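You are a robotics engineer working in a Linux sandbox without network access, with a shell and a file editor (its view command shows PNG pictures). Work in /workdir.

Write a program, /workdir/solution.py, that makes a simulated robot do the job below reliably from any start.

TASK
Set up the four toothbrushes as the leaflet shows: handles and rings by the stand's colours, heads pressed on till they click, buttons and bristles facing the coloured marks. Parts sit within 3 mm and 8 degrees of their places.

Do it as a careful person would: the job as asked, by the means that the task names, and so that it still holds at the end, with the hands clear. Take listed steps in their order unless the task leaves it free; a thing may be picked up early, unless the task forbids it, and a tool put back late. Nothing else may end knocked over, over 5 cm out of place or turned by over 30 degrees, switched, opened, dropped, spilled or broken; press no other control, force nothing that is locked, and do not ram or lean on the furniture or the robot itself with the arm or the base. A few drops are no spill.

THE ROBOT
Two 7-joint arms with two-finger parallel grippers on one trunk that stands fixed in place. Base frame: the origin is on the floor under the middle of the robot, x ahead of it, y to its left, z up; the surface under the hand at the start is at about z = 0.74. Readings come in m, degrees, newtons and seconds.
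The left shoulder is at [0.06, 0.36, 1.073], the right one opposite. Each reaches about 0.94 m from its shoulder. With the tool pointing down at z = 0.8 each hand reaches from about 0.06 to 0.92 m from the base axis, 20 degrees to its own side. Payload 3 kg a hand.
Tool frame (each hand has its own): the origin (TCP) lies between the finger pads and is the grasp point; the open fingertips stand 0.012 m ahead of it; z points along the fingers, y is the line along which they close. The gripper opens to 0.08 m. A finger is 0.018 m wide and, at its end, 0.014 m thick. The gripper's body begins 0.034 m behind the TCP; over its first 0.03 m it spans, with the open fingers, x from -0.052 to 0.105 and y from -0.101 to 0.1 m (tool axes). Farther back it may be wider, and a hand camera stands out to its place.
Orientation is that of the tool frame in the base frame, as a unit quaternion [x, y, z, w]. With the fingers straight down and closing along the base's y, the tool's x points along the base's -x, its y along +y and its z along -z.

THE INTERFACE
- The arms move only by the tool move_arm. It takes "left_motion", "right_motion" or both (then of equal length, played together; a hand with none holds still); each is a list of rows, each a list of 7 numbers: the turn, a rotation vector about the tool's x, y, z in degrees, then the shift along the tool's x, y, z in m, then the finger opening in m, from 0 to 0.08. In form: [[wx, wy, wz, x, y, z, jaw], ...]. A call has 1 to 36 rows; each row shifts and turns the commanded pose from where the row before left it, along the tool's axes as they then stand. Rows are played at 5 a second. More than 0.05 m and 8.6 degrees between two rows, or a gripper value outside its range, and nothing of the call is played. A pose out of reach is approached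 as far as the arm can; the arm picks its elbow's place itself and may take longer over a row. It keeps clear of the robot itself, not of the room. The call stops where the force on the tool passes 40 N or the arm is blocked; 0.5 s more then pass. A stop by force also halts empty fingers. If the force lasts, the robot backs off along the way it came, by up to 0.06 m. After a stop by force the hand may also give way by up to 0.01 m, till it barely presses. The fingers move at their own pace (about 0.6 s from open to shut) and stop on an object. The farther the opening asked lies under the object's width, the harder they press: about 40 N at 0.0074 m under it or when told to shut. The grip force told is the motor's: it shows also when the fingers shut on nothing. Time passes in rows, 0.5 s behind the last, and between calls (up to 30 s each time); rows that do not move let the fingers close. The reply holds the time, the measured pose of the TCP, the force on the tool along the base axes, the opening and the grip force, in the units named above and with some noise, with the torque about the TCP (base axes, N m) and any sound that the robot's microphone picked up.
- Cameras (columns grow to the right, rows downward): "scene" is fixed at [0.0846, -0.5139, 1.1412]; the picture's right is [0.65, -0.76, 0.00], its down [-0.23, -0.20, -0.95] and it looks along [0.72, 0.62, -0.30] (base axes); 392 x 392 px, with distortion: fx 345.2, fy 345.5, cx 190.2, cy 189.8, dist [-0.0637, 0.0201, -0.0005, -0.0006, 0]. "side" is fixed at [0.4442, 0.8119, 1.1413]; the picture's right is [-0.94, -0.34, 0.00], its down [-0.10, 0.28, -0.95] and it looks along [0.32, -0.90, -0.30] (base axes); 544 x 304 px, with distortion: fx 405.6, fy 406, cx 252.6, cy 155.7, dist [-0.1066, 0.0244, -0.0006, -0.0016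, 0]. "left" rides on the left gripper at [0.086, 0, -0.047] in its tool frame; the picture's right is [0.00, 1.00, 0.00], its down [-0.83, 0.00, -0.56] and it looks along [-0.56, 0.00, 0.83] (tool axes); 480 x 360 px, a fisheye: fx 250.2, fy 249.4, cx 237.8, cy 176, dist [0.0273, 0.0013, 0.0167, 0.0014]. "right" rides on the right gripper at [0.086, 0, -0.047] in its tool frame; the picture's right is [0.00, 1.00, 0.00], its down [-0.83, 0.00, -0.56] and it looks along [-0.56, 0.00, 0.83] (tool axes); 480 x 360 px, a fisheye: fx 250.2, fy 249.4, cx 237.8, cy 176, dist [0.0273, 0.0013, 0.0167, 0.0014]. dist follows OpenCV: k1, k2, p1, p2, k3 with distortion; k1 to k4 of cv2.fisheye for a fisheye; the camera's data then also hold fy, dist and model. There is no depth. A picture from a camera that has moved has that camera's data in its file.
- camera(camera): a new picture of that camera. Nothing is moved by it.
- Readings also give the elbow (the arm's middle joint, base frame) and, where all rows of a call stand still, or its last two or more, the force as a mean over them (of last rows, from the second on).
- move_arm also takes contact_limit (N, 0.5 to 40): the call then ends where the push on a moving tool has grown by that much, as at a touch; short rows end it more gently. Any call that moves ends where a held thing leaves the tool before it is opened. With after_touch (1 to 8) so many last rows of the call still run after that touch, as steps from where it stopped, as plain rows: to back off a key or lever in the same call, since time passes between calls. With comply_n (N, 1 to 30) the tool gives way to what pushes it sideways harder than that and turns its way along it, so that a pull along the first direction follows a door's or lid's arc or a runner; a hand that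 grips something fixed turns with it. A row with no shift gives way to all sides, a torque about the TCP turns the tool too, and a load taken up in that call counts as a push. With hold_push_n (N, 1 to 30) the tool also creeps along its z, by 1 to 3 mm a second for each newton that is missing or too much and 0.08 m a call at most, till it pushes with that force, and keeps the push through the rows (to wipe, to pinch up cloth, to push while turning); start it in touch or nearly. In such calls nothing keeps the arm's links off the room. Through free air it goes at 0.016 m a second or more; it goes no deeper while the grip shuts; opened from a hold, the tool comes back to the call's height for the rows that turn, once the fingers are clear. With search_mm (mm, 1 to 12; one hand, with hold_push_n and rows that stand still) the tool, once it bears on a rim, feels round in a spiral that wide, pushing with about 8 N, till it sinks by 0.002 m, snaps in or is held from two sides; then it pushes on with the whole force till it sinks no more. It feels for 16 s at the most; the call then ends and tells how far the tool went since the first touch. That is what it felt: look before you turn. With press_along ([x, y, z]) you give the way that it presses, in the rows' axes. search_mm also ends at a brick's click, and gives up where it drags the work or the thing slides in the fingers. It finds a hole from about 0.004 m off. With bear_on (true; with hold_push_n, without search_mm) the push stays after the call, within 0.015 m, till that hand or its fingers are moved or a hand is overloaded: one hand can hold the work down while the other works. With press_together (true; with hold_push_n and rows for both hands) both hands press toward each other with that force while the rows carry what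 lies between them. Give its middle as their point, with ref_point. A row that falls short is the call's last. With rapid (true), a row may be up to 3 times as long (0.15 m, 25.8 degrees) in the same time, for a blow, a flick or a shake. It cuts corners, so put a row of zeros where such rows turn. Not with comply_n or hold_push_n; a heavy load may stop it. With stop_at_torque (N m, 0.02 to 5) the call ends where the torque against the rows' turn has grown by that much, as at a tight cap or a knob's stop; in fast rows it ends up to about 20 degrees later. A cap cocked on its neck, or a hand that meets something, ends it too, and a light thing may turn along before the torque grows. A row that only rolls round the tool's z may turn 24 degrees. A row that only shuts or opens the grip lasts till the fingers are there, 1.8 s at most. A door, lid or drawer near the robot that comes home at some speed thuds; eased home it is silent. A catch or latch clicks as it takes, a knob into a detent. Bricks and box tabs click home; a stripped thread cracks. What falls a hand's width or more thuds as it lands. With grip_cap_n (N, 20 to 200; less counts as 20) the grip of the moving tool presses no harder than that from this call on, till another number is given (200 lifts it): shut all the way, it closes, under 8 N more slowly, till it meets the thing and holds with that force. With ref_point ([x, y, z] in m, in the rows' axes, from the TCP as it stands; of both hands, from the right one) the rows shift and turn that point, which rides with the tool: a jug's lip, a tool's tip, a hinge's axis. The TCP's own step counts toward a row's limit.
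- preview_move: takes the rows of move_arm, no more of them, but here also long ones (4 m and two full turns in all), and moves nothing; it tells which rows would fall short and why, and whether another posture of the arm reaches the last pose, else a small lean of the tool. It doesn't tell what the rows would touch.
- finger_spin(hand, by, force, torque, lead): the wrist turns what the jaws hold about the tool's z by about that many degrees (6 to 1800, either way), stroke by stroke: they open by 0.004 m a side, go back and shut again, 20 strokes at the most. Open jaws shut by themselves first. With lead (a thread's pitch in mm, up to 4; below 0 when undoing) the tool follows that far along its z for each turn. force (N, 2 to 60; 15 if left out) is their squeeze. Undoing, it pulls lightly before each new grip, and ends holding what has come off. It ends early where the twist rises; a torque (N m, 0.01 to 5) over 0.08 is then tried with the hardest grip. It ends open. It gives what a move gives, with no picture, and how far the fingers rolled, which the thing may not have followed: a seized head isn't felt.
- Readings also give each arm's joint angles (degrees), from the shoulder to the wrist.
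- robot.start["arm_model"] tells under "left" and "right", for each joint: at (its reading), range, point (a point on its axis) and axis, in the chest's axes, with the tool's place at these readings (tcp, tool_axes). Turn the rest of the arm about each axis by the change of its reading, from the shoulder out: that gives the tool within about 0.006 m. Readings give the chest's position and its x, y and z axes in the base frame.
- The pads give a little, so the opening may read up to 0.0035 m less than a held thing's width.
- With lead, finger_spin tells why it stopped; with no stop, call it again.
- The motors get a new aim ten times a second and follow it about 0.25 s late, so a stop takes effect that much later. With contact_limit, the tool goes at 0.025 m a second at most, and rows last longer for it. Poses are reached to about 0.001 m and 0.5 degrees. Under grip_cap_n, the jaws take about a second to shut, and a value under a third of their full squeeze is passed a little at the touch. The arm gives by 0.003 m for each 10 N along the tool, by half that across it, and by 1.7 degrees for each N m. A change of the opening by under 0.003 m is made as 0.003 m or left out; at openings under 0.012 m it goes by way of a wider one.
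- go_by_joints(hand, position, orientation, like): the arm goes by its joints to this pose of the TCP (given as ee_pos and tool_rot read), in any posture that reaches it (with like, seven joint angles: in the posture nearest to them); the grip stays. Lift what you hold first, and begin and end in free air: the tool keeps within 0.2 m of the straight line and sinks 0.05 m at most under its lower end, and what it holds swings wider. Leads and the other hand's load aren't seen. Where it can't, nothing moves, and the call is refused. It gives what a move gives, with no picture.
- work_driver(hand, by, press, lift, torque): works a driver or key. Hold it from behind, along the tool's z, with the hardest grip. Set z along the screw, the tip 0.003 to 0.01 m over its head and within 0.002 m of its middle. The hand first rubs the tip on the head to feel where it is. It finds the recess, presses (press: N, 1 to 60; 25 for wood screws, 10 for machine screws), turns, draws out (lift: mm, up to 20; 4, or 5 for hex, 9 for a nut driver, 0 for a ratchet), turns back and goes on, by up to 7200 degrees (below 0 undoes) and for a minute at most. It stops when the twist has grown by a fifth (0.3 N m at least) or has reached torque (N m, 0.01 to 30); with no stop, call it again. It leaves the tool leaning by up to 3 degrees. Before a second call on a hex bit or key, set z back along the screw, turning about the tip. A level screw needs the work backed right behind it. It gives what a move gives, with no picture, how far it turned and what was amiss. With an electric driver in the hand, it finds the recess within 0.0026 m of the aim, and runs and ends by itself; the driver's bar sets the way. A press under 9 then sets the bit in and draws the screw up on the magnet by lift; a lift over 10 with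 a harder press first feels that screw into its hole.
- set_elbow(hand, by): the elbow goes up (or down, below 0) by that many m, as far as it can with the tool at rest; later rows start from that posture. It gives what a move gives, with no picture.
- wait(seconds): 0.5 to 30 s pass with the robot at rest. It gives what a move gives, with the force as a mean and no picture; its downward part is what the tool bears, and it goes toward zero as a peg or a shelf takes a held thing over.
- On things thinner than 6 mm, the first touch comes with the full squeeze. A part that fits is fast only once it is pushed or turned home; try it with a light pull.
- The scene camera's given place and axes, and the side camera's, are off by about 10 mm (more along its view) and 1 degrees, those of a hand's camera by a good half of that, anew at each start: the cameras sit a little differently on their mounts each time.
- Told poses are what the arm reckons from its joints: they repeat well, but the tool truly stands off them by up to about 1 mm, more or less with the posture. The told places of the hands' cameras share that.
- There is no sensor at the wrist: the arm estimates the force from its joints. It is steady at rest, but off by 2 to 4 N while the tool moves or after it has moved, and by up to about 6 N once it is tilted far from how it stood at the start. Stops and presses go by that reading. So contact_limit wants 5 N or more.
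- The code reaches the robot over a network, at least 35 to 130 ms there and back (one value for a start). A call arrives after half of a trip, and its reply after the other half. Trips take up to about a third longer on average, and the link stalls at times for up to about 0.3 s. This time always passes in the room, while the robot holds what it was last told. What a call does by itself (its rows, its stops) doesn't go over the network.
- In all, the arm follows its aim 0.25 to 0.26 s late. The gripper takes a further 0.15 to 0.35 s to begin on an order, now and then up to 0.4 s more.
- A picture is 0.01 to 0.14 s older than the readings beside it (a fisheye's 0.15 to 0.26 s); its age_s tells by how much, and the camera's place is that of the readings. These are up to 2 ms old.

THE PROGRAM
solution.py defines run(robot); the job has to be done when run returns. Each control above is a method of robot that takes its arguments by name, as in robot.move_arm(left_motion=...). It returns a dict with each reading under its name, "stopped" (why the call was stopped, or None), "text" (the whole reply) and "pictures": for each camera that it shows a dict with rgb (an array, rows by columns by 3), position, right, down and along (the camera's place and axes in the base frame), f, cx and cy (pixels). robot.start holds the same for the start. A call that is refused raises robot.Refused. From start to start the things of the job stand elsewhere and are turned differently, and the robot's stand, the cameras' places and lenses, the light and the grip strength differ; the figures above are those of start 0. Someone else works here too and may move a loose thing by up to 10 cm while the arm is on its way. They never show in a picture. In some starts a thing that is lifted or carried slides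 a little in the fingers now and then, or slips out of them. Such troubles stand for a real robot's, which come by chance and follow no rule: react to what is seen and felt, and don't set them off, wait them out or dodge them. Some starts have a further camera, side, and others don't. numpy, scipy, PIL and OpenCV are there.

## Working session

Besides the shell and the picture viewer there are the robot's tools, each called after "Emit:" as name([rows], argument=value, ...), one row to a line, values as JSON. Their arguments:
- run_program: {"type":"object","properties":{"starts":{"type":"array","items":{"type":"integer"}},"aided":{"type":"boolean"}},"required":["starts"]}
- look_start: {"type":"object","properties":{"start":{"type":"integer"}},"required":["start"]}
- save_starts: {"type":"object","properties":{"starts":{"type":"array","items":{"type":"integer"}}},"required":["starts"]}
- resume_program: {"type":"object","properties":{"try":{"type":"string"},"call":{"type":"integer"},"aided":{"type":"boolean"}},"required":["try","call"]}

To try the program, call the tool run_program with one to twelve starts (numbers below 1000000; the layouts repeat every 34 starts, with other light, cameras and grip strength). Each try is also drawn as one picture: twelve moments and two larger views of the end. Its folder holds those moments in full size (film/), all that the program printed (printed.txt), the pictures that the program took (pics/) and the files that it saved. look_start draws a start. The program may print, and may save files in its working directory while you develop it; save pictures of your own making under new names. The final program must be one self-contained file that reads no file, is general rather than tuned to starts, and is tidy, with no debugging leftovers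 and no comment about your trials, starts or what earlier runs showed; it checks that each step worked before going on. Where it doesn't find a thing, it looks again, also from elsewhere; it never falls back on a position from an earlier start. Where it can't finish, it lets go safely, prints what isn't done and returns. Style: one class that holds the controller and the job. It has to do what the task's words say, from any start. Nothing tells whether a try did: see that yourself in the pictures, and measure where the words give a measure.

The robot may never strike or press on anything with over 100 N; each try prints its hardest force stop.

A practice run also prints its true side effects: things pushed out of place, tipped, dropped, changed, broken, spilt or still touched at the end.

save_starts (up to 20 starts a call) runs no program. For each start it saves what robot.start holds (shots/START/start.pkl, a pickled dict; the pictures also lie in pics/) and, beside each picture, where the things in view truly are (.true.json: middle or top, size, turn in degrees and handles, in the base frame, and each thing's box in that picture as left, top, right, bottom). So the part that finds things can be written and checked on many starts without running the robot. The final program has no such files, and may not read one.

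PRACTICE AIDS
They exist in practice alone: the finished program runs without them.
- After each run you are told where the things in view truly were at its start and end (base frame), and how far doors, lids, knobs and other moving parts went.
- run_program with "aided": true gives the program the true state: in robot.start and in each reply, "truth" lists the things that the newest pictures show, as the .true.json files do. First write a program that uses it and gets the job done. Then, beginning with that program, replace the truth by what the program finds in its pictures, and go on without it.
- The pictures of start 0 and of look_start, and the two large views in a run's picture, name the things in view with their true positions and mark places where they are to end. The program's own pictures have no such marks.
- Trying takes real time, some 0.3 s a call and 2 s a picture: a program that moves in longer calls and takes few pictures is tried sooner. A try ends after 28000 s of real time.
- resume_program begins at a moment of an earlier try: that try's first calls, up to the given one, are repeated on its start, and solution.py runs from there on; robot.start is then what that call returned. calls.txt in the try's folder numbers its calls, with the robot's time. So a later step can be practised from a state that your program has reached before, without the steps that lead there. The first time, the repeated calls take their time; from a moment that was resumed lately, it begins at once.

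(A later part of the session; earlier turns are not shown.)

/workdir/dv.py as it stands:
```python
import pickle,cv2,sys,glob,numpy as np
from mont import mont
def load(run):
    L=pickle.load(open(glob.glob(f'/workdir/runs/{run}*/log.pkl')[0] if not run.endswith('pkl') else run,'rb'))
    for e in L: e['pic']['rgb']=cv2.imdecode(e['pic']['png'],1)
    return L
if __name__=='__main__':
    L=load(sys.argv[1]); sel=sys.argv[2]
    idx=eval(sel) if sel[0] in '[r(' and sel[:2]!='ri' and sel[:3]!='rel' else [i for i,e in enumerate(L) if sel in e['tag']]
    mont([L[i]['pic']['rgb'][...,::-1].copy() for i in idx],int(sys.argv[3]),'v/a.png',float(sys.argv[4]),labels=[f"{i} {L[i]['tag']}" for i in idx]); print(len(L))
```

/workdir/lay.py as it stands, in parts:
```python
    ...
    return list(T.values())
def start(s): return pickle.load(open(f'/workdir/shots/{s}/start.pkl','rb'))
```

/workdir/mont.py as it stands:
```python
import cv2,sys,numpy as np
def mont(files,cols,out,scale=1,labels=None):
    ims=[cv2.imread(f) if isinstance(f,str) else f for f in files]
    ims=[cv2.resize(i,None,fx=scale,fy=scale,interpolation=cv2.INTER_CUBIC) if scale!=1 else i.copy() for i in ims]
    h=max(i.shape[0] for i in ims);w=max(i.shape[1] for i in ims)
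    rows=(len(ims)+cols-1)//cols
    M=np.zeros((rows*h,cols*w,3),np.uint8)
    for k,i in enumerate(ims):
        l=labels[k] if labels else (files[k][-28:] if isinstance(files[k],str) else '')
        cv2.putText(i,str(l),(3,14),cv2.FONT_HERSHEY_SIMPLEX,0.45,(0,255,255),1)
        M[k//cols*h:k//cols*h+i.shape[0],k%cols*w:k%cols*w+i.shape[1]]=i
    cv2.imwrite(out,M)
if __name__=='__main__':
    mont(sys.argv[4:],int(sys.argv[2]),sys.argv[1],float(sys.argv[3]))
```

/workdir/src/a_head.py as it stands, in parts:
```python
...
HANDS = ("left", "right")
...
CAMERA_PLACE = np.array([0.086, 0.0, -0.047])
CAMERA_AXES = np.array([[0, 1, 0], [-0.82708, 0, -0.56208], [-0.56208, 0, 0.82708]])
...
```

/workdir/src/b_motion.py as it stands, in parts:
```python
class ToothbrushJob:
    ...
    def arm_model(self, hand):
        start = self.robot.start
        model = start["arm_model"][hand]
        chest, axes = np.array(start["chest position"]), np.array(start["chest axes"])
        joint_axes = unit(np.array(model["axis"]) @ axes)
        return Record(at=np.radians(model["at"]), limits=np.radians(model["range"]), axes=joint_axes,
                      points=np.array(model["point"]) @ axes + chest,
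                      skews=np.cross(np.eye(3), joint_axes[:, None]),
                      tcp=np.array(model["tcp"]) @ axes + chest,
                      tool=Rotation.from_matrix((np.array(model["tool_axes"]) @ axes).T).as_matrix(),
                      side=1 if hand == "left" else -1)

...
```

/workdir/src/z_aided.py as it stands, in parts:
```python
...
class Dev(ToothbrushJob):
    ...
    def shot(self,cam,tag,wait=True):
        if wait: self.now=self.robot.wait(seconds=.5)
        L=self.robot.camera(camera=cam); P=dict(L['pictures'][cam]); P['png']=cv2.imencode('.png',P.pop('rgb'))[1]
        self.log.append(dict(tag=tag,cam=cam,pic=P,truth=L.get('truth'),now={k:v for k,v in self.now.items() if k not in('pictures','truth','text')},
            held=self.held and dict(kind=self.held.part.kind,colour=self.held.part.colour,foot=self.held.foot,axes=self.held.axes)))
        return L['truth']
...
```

```bash
cd /workdir; grep -n -m1 'head ' runs/012_start6/printed.txt; cat > pr.sh <<'E'
#!/bin/bash
sed -e "s/\['stopped in row [0-9]* ([a-z]* hand): the force on the tool changed[^]]*\]/STOP/" -e 's/, / /g' $1/printed.txt | cut -c1-${2:-170}
E
chmod +x pr.sh; ./pr.sh runs/012_start6 | grep -v -E '^    (open|shut)' | sed -n '17,95p'
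```

```text
72:orange head right 30 44 1 seat
green handle left 50 5 5 spare
    lifted 199.2 [0.9795 0.4169 0.9033] F [0.6 -3.7 -4.2] w 0.025 25.0 q [-4 76 1 41 -6 13 -174]  true [ 0. -0.  1.] yaw -115.0 tilt 0
    held [ 0. -1.  0.] -115.0 0 0.025
    down 0.0 0.0 left 0.0 219.7 [0.7173 -0.0194 0.8724] F [2.8 -2.2 -3.9] w 0.025 25.1 q [74 59 -50 102 -4 0 -117]  
    released 222.5 [0.7171 -0.0191 0.9427] F [1.7 -2.2 -1.4] w 0.0439 0.0 q [76 51 -52 104 -7 5 -119]  true [ 0. -1. -0.] yaw -115.0 tilt 0
green handle left 40 -25 0 seat
    lifted 241.7 [0.7183 -0.0203 0.9123] F [1.3 -1.8 -3.6] w 0.0242 25.3 q [36 39 -7 104 -4 -2 -169]  true [ 0.  0. -1.] yaw -115.0 tilt 0
    held [-0.  0. -0.] -90.0 0 0.0242
    down 0.0 0.0 left 0.3 254.8 [0.8364 0.1295 0.8889] F [1.7 -1.6 0.5] w 0.0242 24.7 q [32 50 -19 88 -3 6 -152]  
    released 257.9 [0.8366 0.1292 0.9516] F [3.3 -2.9 -2.3] w 0.0444 0.0 q [33 44 -20 90 -3 11 -155]  true [ 1.  1. -0.] yaw -89.0 tilt 0
green ring left 30 -30 -10 seat
    lifted 277.8 [0.7138 -0.1577 0.812] F [0.8 -1.6 -1.2] w 0.0163 25.1 q [42 62 -5 71 -4 18 -166]  true [ 0. -0. -0.] yaw -76.0 tilt 0
    held [-0.  0.  0.] -57.0 0 0.0163
    down 0.0 0.0 left 3.5 290.4 [0.8366 0.1299 0.911] F [1.6 -0.7 -0.6] w 0.0163 25.1 q [19 46 -3 84 -4 20 -169] STOP 
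    released 293.0 [0.8369 0.1295 0.9538] F [1.7 -2.9 -2.1] w 0.0322 0.0 q [19 42 -3 84 -4 24 -169]  true [-1. -1. -3.] yaw -58.0 tilt 0
pink ring right 30 15 15 seat
    lifted 316.3 [0.7485 -0.3045 0.8116] F [0.1 -0.8 0.6] w 0.0163 24.5 q [-9 42 12 113 -11 -3 -185]  true [-0.  1. -0.] yaw -77.0 tilt 0
    held [-0. -0. -1.] -77.0 0 0.0163
    down 0.0 0.0 left 4.0 330.7 [0.8362 0.0721 0.9113] F [1.3 -1.7 4.0] w 0.0163 25.2 q [33 68 -6 44 -4 39 -161]  
    released 333.6 [0.8355 0.0716 0.9514] F [0.6 0.1 -0.6] w 0.0324 0.1 q [33 64 -6 45 -4 42 -161]  true [ 1. -1. -4.] yaw -76.0 tilt 0
blue ring right 25 15 25 spare
    lifted 352.1 [0.7368 -0.2549 0.8159] F [0.3 -1.3 -0.2] w 0.0163 24.7 q [1 40 7 112 -6 4 -183]  true [-0. -0. -0.] yaw -77.0 tilt 0
    held [-0.  0.  0.] -67.0 0 0.0163
    down 0.0 0.0 left 0.1 363.4 [0.7183 -0.0197 0.7552] F [0.3 0.1 2.3] w 0.0163 25.0 q [28 54 -1 95 -5 6 -173]  
    released 366.1 [0.7174 -0.0189 0.7939] F [-0.1 -1.4 -0.8] w 0.0322 0.0 q [27 49 0 98 -6 8 -173]  true [-1. -0. -0.] yaw -66.0 tilt 0
orange ring right 30 30 30 seat
    lifted 385.2 [0.7259 -0.2065 0.8117] F [0.4 -1.2 -1.0] w 0.0161 24.7 q [-10 43 20 113 -22 -2 -186]  true [-0.  0.  0.] yaw -76.0 tilt 0
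    held [-0. -0.  0.] -77.0 0 0.0161
    down 0.0 0.0 left 4.3 398.1 [0.8362 0.0117 0.9112] F [-1.3 -0.5 1.8] w 0.0161 24.9 q [21 57 6 64 -4 28 -184] STOP 
    released 400.8 [0.836 0.0117 0.9554] F [1.0 -0.5 -0.8] w 0.0322 0.0 q [21 53 7 65 -4 32 -183]  true [-0.  0. -4.] yaw -68.0 tilt 0
blue ring left 25 -25 -15 seat
    lifted 422.7 [0.7174 -0.0194 0.793] F [0.8 -0.9 -2.9] w 0.0158 24.7 q [31 52 -2 92 -6 12 -169]  true [ 0. -0.  0.] yaw -66.0 tilt 0
    held [ 1.  0. -0.] -56.0 0 0.0158
    down 0.0 0.0 left 0.0 434.8 [0.8357 0.1865 0.9118] F [0.9 -1.6 1.3] w 0.0158 24.6 q [10 44 3 86 -2 26 -181]  
    released 437.5 [0.8357 0.1863 0.9505] F [2.6 -0.3 -1.0] w 0.0319 0.0 q [11 41 2 85 0 29 -182]  true [-0. -0. -0.] yaw -56.0 tilt 0
orange head right 30 44 1 seat
    lifted 460.9 [0.8036 -0.2898 0.8337] F [-0.3 -1.7 -0.5] w 0.0086 25.0 q [-41 65 52 92 -49 26 -200]  true [0. 0. 1.] yaw -47.0 tilt 0
   MOVED brush head [0.015 0.156 0.189] 0
    held [-0.  0. -0.] -90.0 0 0.0086
    down 0.0 0.0 left 5.5 478.9 [0.8365 0.0123 0.9609] F [0.2 -0.9 1.2] w 0.0086 25.1 q [33 55 -10 59 -8 40 -147] STOP 
    press 15 481.2 [0.8364 0.0129 0.9593] F [-0.2 -1.1 14.5] w 0.0086 25.1 q [34 55 -11 60 -8 38 -146]  
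    press 22 483.4 [0.8379 0.0137 0.9552] F [-1.0 -2.2 21.8] w 0.0086 24.4 q [33 56 -11 60 -8 38 -146] ['heard: snap'] 
    eased 484.2 [0.8372 0.0128 0.9551] F [0.0 -1.2 17.5] w 0.0086 24.6 q [33 56 -10 60 -9 37 -146]  
   MOVED brush head [-0.012  0.048  0.   ] 0
   MOVED brush head [ 0.012 -0.048  0.   ] 0
    released 487.7 [0.8374 0.0124 0.9905] F [-0.3 -0.9 -0.3] w 0.0336 0.0 q [33 54 -9 58 -9 42 -147]  true [-1. -1.  0.] yaw -89.0 tilt 0
green head right 30 -20 -5 spare
   MOVED brush head [-0.012  0.048  0.   ] 0
   MOVED brush head [ 0.012 -0.048  0.   ] 0
    lifted 507.2 [0.781 -0.1926 0.8335] F [-0.4 -0.5 -0.8] w 0.0086 25.5 q [36 47 -24 99 -8 14 -131]  true [-0. -0.  0.] yaw -62.0 tilt 1
    held [ 0. -0. -0.] -47.0 6 0.0086
    down 0.0 0.0 left 22.0 514.9 [0.7178 -0.0202 0.8126] F [-0.9 -1.9 1.8] w 0.0086 25.2 q [49 50 -24 98 -6 12 -132] STOP 
   MOVED brush head [-0.059  0.017 -0.008] 0
   MOVED brush head [ 0.098  0.012 -0.018] 94
   MOVED brush head [-0.027 -0.083  0.018] 0
    released 517.9 [0.7171 -0.0208 0.861] F [0.0 -1.1 -2.2] w 0.0336 0.0 q [50 44 -25 100 -8 15 -132]  true [ 11. -53.  -8.] yaw -43.0 tilt 0
green head left 30 1 -46 seat
   MOVED brush head [-0.07   0.071  0.   ] 0
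   MOVED brush head [ 0.098  0.012 -0.018] 94
   MOVED brush head [-0.027 -0.083  0.018] 0
    lifted 542.7 [0.7281 -0.074 0.8339] F [0.7 -2.5 -2.1] w 0.0086 25.1 q [53 56 -24 82 -3 22 -133]  true [-0.  1. -0.] yaw -43.0 tilt 0
   MOVED brush head [0.017 0.154 0.   ] 0
    held [ 0.  0. -0.] -90.0 0 0.0086
    down 0.0 0.0 left 6.5 561.8 [0.8357 0.1286 0.962] F [0.2 -2.6 -0.7] w 0.0086 25.4 q [-19 54 47 80 -31 34 -199] STOP 
    press 15 564.0 [0.8366 0.1286 0.9595] F [-1.4 -1.8 14.9] w 0.0086 25.2 q [-19 54 46 80 -31 33 -199]  
    press 22 566.2 [0.8369 0.1291 0.9553] F [-0.2 -1.9 21.9] w 0.0084 24.9 q [-19 55 46 80 -31 32 -199] ['heard: snap'] 
    eased 567.2 [0.8364 0.1285 0.9552] F [-0.1 -0.6 15.4] w 0.0086 24.6 q [-19 55 46 80 -31 33 -199]  
   MOVED brush head [-0.134  0.239  0.   ] 0
   MOVED brush head [ 0.098  0.012 -0.018] 94
    released 570.5 [0.8356 0.1286 0.9924] F [1.7 -0.9 -1.7] w 0.0336 0.0 q [-20 52 48 79 -30 37 -199]  true [-0.  1.  0.] yaw -90.0 tilt 0
blue head left 30 -25 -25 seat
   MOVED brush head [-0.098 -0.012  0.018] 0
   MOVED brush head [ 0.098  0.012 -0.018] 94
TROUBLE the head is not in the fingers
   MOVED brush head [-0.098 -0.012  0.018] 0
   MOVED brush head [ 0.098  0.012 -0.018] 94
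   MOVED brush head [-0.098 -0.012  0.018] 0
   MOVED brush head [ 0.098  0.012 -0.018] 94
   MOVED brush head [-0.098 -0.012  0.018] 0
```

```bash
cd /workdir; ./pr.sh runs/012_start3 | grep -v -E '^    (open|shut|lifted)' | sed -n '1,52p'
```

```text
orange handle left 40 -30 -30 seat
    held [ 0.  0. -4.] -86.0 0 0.0246
    down 0.0 0.0 left 3.2 94.0 [0.7873 -0.1382 0.8841] F [-0.6 1.2 2.7] w 0.0246 31.8 q [37 64 -5 62 -3 15 -170]  
    released 97.3 [0.7879 -0.1385 0.9502] F [1.7 -0.5 -0.8] w 0.0437 0.2 q [37 57 -4 64 -4 19 -170]  true [-0. -0. -3.] yaw -87.0 tilt 0
pink handle left 40 -5 -40 seat
    held [ 1.  1. -0.] -90.0 1 0.0249
    down 0.0 0.0 left -0.3 126.7 [0.7855 -0.0798 0.8813] F [0.4 1.0 0.5] w 0.0249 31.8 q [21 57 14 76 -9 9 -188]  
    released 129.6 [0.7859 -0.0794 0.9503] F [0.9 1.7 -0.9] w 0.0437 0.1 q [19 50 15 78 -9 14 -187]  true [-0.  0.  0.] yaw -91.0 tilt 0
green handle left 40 -34 -6 seat
    held [1. 1. 0.] -90.0 0 0.0249
    down 0.0 0.0 left -0.1 166.7 [0.7858 -0.021 0.881] F [1.8 1.3 -0.9] w 0.0249 32.2 q [47 54 -24 84 -3 9 -145]  
    released 169.7 [0.7862 -0.0205 0.9506] F [1.2 0.2 -1.8] w 0.0437 0.0 q [48 47 -25 86 -2 14 -148]  true [0. 1. 0.] yaw -90.0 tilt 0
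blue handle left 40 -64 -61 seat
    held [ 1. -1.  0.] -90.0 0 0.0246
    down 0.0 0.0 left -0.1 207.4 [0.7863 0.0372 0.8816] F [1.0 1.7 1.1] w 0.0246 32.1 q [-24 73 60 85 -52 25 -202]  
    released 210.4 [0.7856 0.0367 0.9509] F [0.5 1.1 -1.1] w 0.0437 0.0 q [-26 67 65 86 -50 30 -201]  true [ 0. -1.  0.] yaw -90.0 tilt 0
pink ring right 30 20 15 seat
    held [0. 1. 0.] -74.0 0 0.0162
    down 0.0 0.0 left 2.4 246.6 [0.785 -0.0796 0.9101] F [1.7 0.0 6.2] w 0.0162 32.2 q [23 41 -3 95 -7 14 -167]  
    released 249.7 [0.7851 -0.0796 0.9495] F [0.2 -0.4 -1.4] w 0.0322 0.0 q [22 37 -2 95 -7 18 -167]  true [ 0.  0. -2.] yaw -78.0 tilt 0
orange ring right 30 20 20 seat
    held [-0.  1.  0.] -70.0 0 0.0162
    down 0.0 0.0 left 2.4 279.0 [0.7875 -0.1373 0.91] F [0.1 -0.5 5.8] w 0.0162 32.1 q [12 38 5 99 -3 12 -182]  
    released 281.8 [0.7877 -0.1378 0.9499] F [0.6 0.7 -0.8] w 0.0322 0.0 q [12 34 6 100 -4 16 -182]  true [-1.  0. -2.] yaw -65.0 tilt 0
blue ring right 30 20 10 seat
    held [-1.  0.  0.] -80.0 0 0.0162
    down 0.0 0.0 left 3.5 313.5 [0.7862 0.0368 0.9102] F [0.4 1.0 1.8] w 0.0162 32.9 q [39 51 -12 77 -5 25 -154] STOP 
    released 316.1 [0.7853 0.0366 0.9539] F [1.4 0.1 0.1] w 0.0322 0.0 q [38 47 -12 77 -5 29 -154]  true [ 0.  0. -4.] yaw -81.0 tilt 0
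green ring right 30 -20 10 seat
    held [-0.  1.  0.] -39.0 0 0.0162
    down 0.0 0.0 left 3.3 348.3 [0.7866 -0.021 0.9102] F [0.4 1.3 -0.2] w 0.0162 31.7 q [34 45 -10 86 -4 20 -158] STOP 
    released 350.9 [0.7864 -0.0212 0.9546] F [0.9 1.7 -0.5] w 0.0322 0.0 q [33 41 -10 86 -5 24 -159]  true [-1. -0. -3.] yaw -38.0 tilt 0
green head right 20 55 20 seat
   MOVED brush head [-0.041  0.182  0.189] 1
    held [-1.  1.  0.] -88.0 1 0.0081
    down 0.0 0.0 left 5.8 391.4 [0.7869 -0.0199 0.9608] F [-0.9 -0.1 0.1] w 0.0081 32.3 q [25 43 1 78 -4 40 -172] STOP 
    press 15 393.8 [0.7872 -0.0197 0.9596] F [-1.4 -1.5 14.6] w 0.0081 32.4 q [24 43 1 78 -5 39 -172]  
    press 22 395.9 [0.7875 -0.0195 0.9548] F [-0.9 -1.9 19.4] w 0.0081 32.2 q [24 44 1 78 -5 38 -171] ['heard: snap'] 
    eased 396.7 [0.7864 -0.0195 0.9548] F [1.1 -0.8 14.0] w 0.0081 31.9 q [24 43 1 78 -5 38 -171]  
   MOVED brush head [-0.035  0.094  0.   ] 0
   MOVED brush head [-0.017  0.046  0.   ] 0
   MOVED brush head [ 0.017 -0.046  0.   ] 0
    released 399.9 [0.7866 -0.0207 0.9935] F [1.0 -0.6 -0.3] w 0.0342 0.1 q [24 41 2 76 -5 44 -172]  true [-0. -2.  0.] yaw -88.0 tilt 0
blue head left 30 -29 -31 seat
   MOVED brush head [-0.017  0.046  0.   ] 0
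   MOVED brush head [ 0.017 -0.046  0.   ] 0
TROUBLE the head is not in the fingers
   MOVED brush head [-0.017  0.046  0.   ] 0
   MOVED brush head [ 0.017 -0.046  0.   ] 0
   MOVED brush head [-0.017  0.046  0.   ] 0
   MOVED brush head [ 0.017 -0.046  0.   ] 0
   MOVED brush head [-0.017  0.046  0.   ] 0
```

```bash
cd /workdir; python3 -c "
from dv import *
L=load('012_start3'); print([(i,e['tag']) for i,e in enumerate(L) if 30<i<60])"; python3 dv.py 012_start3 '[32,33,34,35,36,52,53,54,55,56,15,16]' 4 1
```

```text
[(31, 'released handle blue'), (32, 'over ring pink'), (33, 'open ring pink'), (34, 'lifted ring pink'), (35, 'seat ring pink'), (36, 'released ring pink'), (37, 'over ring orange'), (38, 'open ring orange'), (39, 'lifted ring orange'), (40, 'seat ring orange'), (41, 'released ring orange'), (42, 'over ring blue'), (43, 'open ring blue'), (44, 'lifted ring blue'), (45, 'seat ring blue'), (46, 'released ring blue'), (47, 'over ring green'), (48, 'open ring green'), (49, 'lifted ring green'), (50, 'seat ring green'), (51, 'released ring green'), (52, 'over head green'), (53, 'open head green'), (54, 'lifted head green'), (55, 'seat head green'), (56, 'released head green'), (57, 'over head blue'), (58, 'open head blue'), (59, 'trouble')]
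102
```

View /workdir/v/a.png

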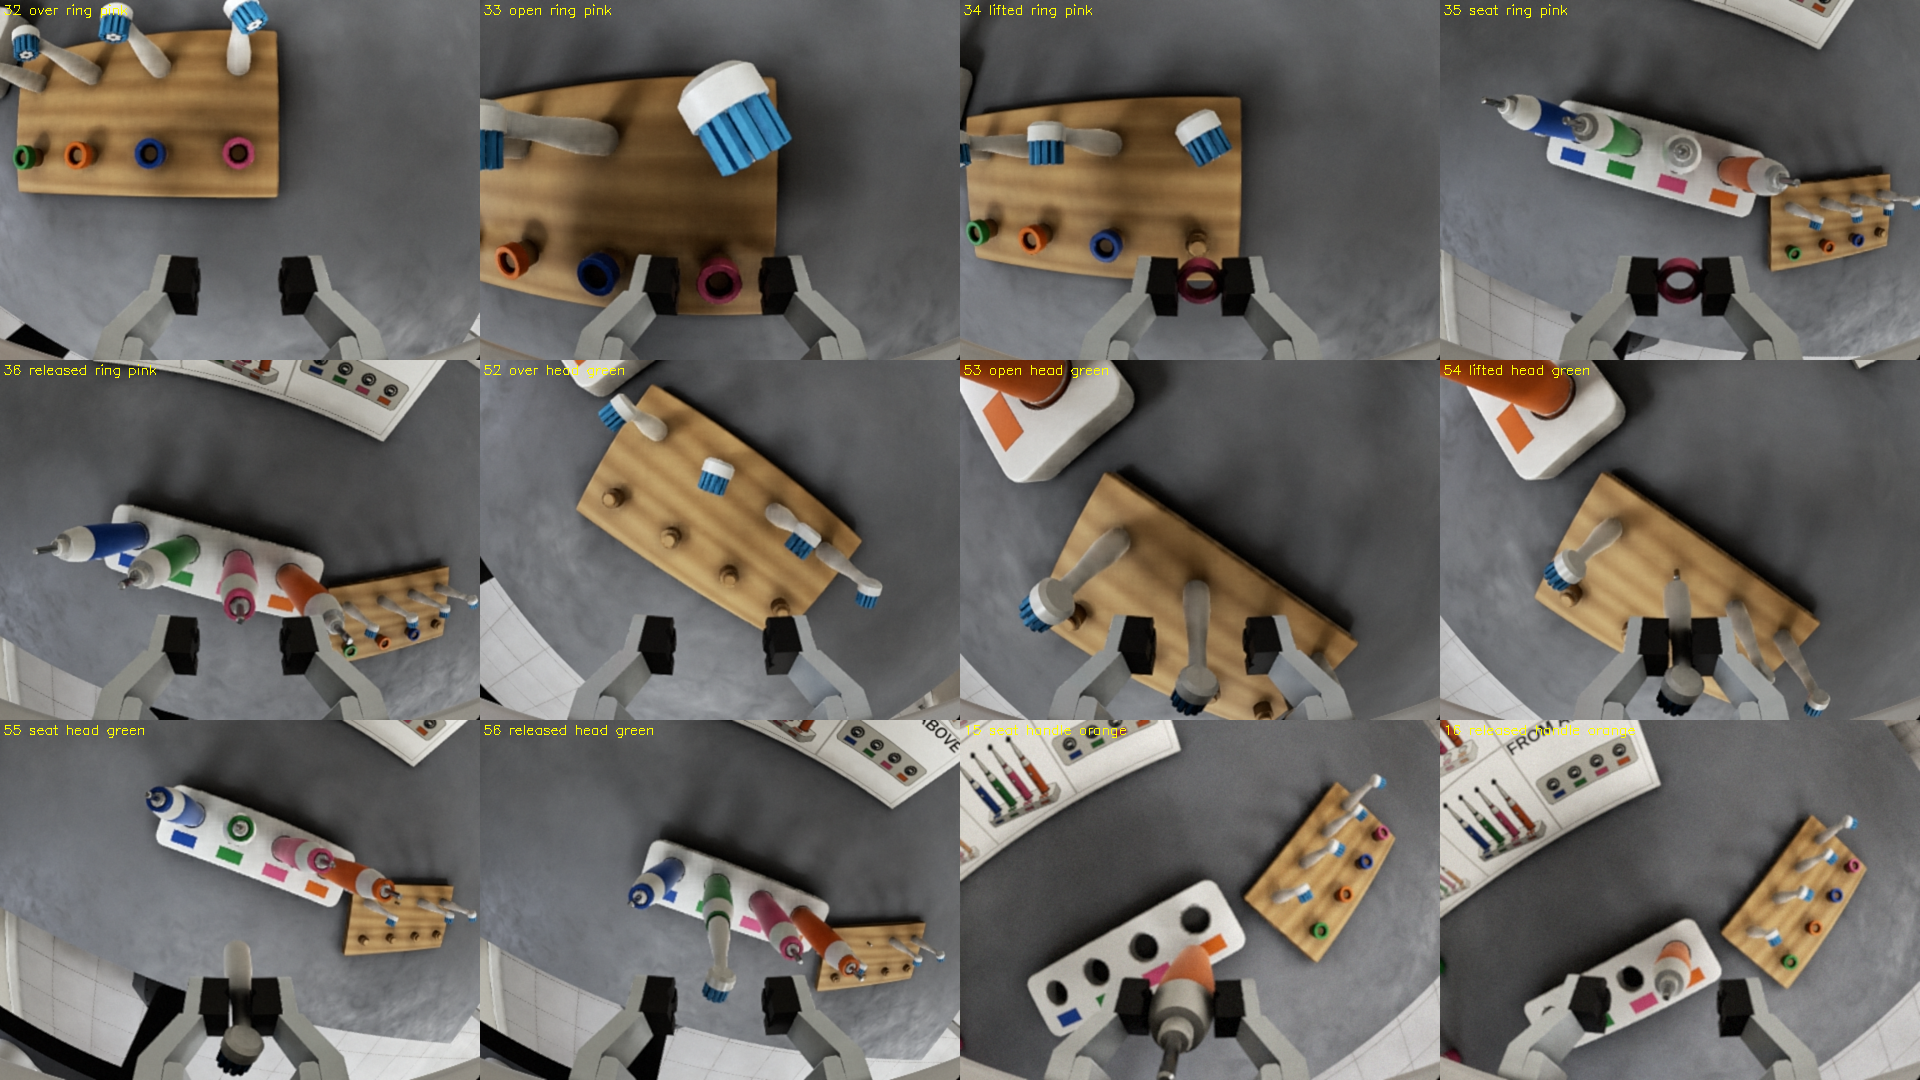

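```bash
cd /workdir; cat > src/t_col.py <<'E'
import sys; sys.path.insert(0,'/workdir')
exec(open('/workdir/src/a_head.py').read())
from dv import load
import glob,json,pickle,geo
L=load('012_start3'); D=[]
for e in L:
    if e['cam']=='right':
        p=e['pic']; A=np.array([p['right'],p['down'],p['along']]); R=A.T@CAMERA_AXES; Q=Rotation.from_quat(e['now']['right_tool_rot']).as_matrix()
        D.append(np.r_[((p['position']-e['now']['right_ee_pos'])@R)*1e3,Rotation.from_matrix(Q.T@R).as_rotvec()*1e3])
print(np.mean(D,0).round(2),np.std(D,0).round(2))
# colour statistics
S={}
for f in sorted(glob.glob('/workdir/shots/*/start.pkl')):
    st=pickle.load(open(f,'rb'))
    for c in HANDS:
        p=st['pictures'][c]; im=cv2.GaussianBlur(p['rgb'].astype(np.float32),(0,0),.6)
        lc=np.log(im+3); wb=np.median((lc-lc.mean(2,keepdims=True)).reshape(-1,3),0); S.setdefault('wb',[]).append(np.r_[wb*100])
        hsv=cv2.cvtColor((im/np.exp(wb)/255).astype(np.float32),cv2.COLOR_RGB2HSV)
        for t in json.load(open(f.replace('start.pkl',f'pics/000_{c}.true.json')))['things']:
            n=t['name']; l,tp,r,b=t['box']
            if l<0 or tp<0 or r>479 or b>250 or 'leaf' in n or 'stand' in n: continue
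            q=hsv[tp:b+1,l:r+1].reshape(-1,3)
            rng={'blue':(180,260),'green':(70,170),'pink':(290,359),'orange':(0,45),'brush head':(170,260),'brush head board':(0,60)}[n if 'brush head' in n else n.split()[0]]
            q=q[(q[:,0]>rng[0])&(q[:,0]<rng[1])&(q[:,1]>.3)]
            if len(q)<10: continue
            if 'board' not in n: q=q[q[:,1]>=np.percentile(q[:,1],80 if 'orange m' in n else 40)]
            S.setdefault(n,[]).append(np.median(q,0)*[1,100,100])
for n,v in S.items(): print(n,len(v),[np.percentile(np.array(v)[:,k],[0,10,50,90,100]).round().astype(int).tolist() for k in range(3)])
E
python3 src/t_col.py
```

```text
[ 85.39   0.77 -48.21  -0.35  -0.47  -1.17] [0.2  0.32 0.19 0.99 0.95 0.68]Traceback (most recent call last):
  File "/workdir/src/t_col.py", line 20, in <module>
    n=t['name']; l,tp,r,b=t['box']
                          ~^^^^^^^
KeyError: 'box'
```

```bash
cd /workdir; python3 - <<'E'
exec(open('/workdir/src/a_head.py').read())
import pickle
np.set_printoptions(suppress=True,linewidth=200)
for s in (0,5):
  L=pickle.load(open(f'runs/008_start{s}/log.pkl','rb'))
  for t,c,l in L[2:14]:
    p=l['pictures'][c]; A=np.array([p['right'],p['down'],p['along']]); R=A.T@CAMERA_AXES
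    print(t,c,p['position'],l[c+'_ee_pos'],((p['position']-l[c+'_ee_pos'])*1e3-R@CAMERA_PLACE*1e3).round(1),((p['position']-l[c+'_ee_pos'])@R*1e3).round(1))
E
sed -i "s/            n=t\['name'\]; l,tp,r,b=t\['box'\]/            if 'box' not in t: continue\n            n=t['name']; l,tp,r,b=t['box']/" src/t_col.py; python3 src/t_col.py
```

```text
cal left [0.5854 0.0157 1.0093] [0.674, 0.0316, 0.9701] [-0.1 -0.7 -0.1] [ 86.2  -0.7 -46.9]
cal left [0.4828 0.157  1.0926] [0.5705, 0.1259, 1.061] [-0.4 -0.4  0.2] [ 86.2  -0.5 -47.3]
cal left [0.6983 0.078  1.2121] [0.673, 0.0879, 1.1184] [-0.8 -0.4 -0.3] [ 85.4   0.6 -47.2]
cal left [0.7725 0.0513 1.0898] [0.7326, 0.0664, 1.0019] [-0.6 -0.  -0.1] [ 85.5   0.2 -47.3]
cal left [0.7184 0.0391 1.0842] [0.6919, 0.0351, 0.9901] [-1.1 -0.5  0.2] [ 85.3   0.3 -47.9]
cal left [0.7358 0.0925 1.0836] [0.7163, 0.112, 0.9902] [-0.6 -0.2 -0.6] [ 85.4   0.5 -46.8]
cal left [0.6414 0.0991 1.0678] [0.6404, 0.1001, 0.9701] [-0.9 -0.3 -0.3] [ 85.4   0.6 -47.5]
cal left [0.7622 0.0331 1.0659] [0.7085, 0.0532, 0.9872] [-0.8 -0.2 -0.3] [ 85.2   0.5 -47.1]
cal left [0.7465 0.1604 1.0879] [0.7141, 0.173, 0.9966] [-0.9 -0.4 -0.1] [ 85.4   0.7 -47.4]
jaw left [0.6138 0.4493 1.1734] [0.5501, 0.4498, 1.0999] [-0.9 -0.4 -0.2] [ 85.1   0.4 -47.1]
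jaw left [0.6138 0.4493 1.1734] [0.5501, 0.4498, 1.0999] [-0.9 -0.4 -0.2] [ 85.1   0.4 -47.1]
jaw left [0.6138 0.4493 1.1734] [0.5501, 0.4498, 1.0999] [-0.9 -0.4 -0.2] [ 85.1   0.4 -47.1]
cal left [0.5863 0.0159 1.0095] [0.674, 0.0317, 0.97] [ 0.7 -0.1  0.2] [ 85.3  -0.3 -47.2]
cal left [0.4843 0.1568 1.0928] [0.5709, 0.1252, 1.0611] [ 0.7 -0.1  0.4] [ 85.3   0.2 -47.2]
cal left [0.699  0.0792 1.2116] [0.6729, 0.0885, 1.1176] [ 0.2 -0.2 -0.1] [ 86.1   0.1 -46.8]
cal left [0.7738 0.0519 1.0899] [0.7326, 0.0666, 1.0023] [ 0.2 -0.2 -0.2] [ 86.1   0.2 -46.7]
cal left [0.7193 0.0395 1.0837] [0.6917, 0.035, 0.9895] [ 0.4 -0.3  0.2] [ 86.4   0.4 -46.8]
cal left [0.736  0.0927 1.084 ] [0.7159, 0.1123, 0.9904] [ 0.3 -0.  -0.4] [ 85.9  -0.2 -46.6]
cal left [0.6425 0.0998 1.0676] [0.6401, 0.1007, 0.9698] [ 0.  -0.1 -0.2] [ 85.9   0.  -46.9]
cal left [0.7635 0.0339 1.0661] [0.7088, 0.0539, 0.9872] [ 0.2  0.1 -0.1] [ 86.2  -0.1 -46.8]
cal left [0.7476 0.1618 1.0881] [0.7139, 0.1739, 0.9968] [ 0.4 -0.4 -0.1] [ 86.3   0.3 -46.6]
jaw left [0.6151 0.4496 1.1736] [0.5502, 0.4501, 1.1004] [ 0.2 -0.1 -0.4] [ 86.    0.1 -46.6]
jaw left [0.6151 0.4496 1.1736] [0.5502, 0.4501, 1.1004] [ 0.2 -0.1 -0.4] [ 86.    0.1 -46.6]
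jaw left [0.6151 0.4496 1.1736] [0.5502, 0.4501, 1.1004] [ 0.2 -0.1 -0.4] [ 86.    0.1 -46.6]
[ 85.39   0.77 -48.21  -0.35  -0.47  -1.17] [0.2  0.32 0.19 0.99 0.95 0.68]
wb 98 [[-6, -1, 3, 8, 13], [-3, -2, -1, 0, 1], [-11, -7, -3, 2, 5]]
green marker ring 85 [[79, 83, 92, 104, 109], [49, 57, 62, 68, 78], [14, 22, 31, 42, 64]]
orange marker ring 76 [[19, 21, 23, 25, 32], [77, 81, 88, 93, 97], [20, 34, 49, 64, 84]]
blue marker ring 69 [[224, 226, 231, 244, 252], [41, 45, 56, 65, 76], [11, 22, 34, 46, 57]]
pink marker ring 58 [[341, 344, 348, 353, 356], [45, 51, 57, 62, 67], [30, 38, 53, 67, 77]]
brush head 198 [[197, 203, 206, 209, 213], [33, 40, 52, 61, 67], [12, 35, 50, 68, 91]]
brush head board 45 [[33, 33, 33, 35, 41], [42, 50, 54, 57, 58], [44, 46, 58, 71, 83]]
pink toothbrush handle 20 [[330, 337, 339, 341, 341], [42, 54, 61, 67, 69], [42, 47, 59, 70, 79]]
blue toothbrush handle 24 [[216, 220, 221, 222, 223], [77, 80, 85, 88, 91], [37, 39, 51, 67, 80]]
orange toothbrush handle 11 [[18, 20, 22, 23, 25], [81, 87, 90, 91, 91], [34, 52, 63, 75, 78]]
green toothbrush handle 4 [[127, 128, 129, 131, 131], [69, 70, 74, 81, 83], [18, 21, 33, 42, 43]]
```

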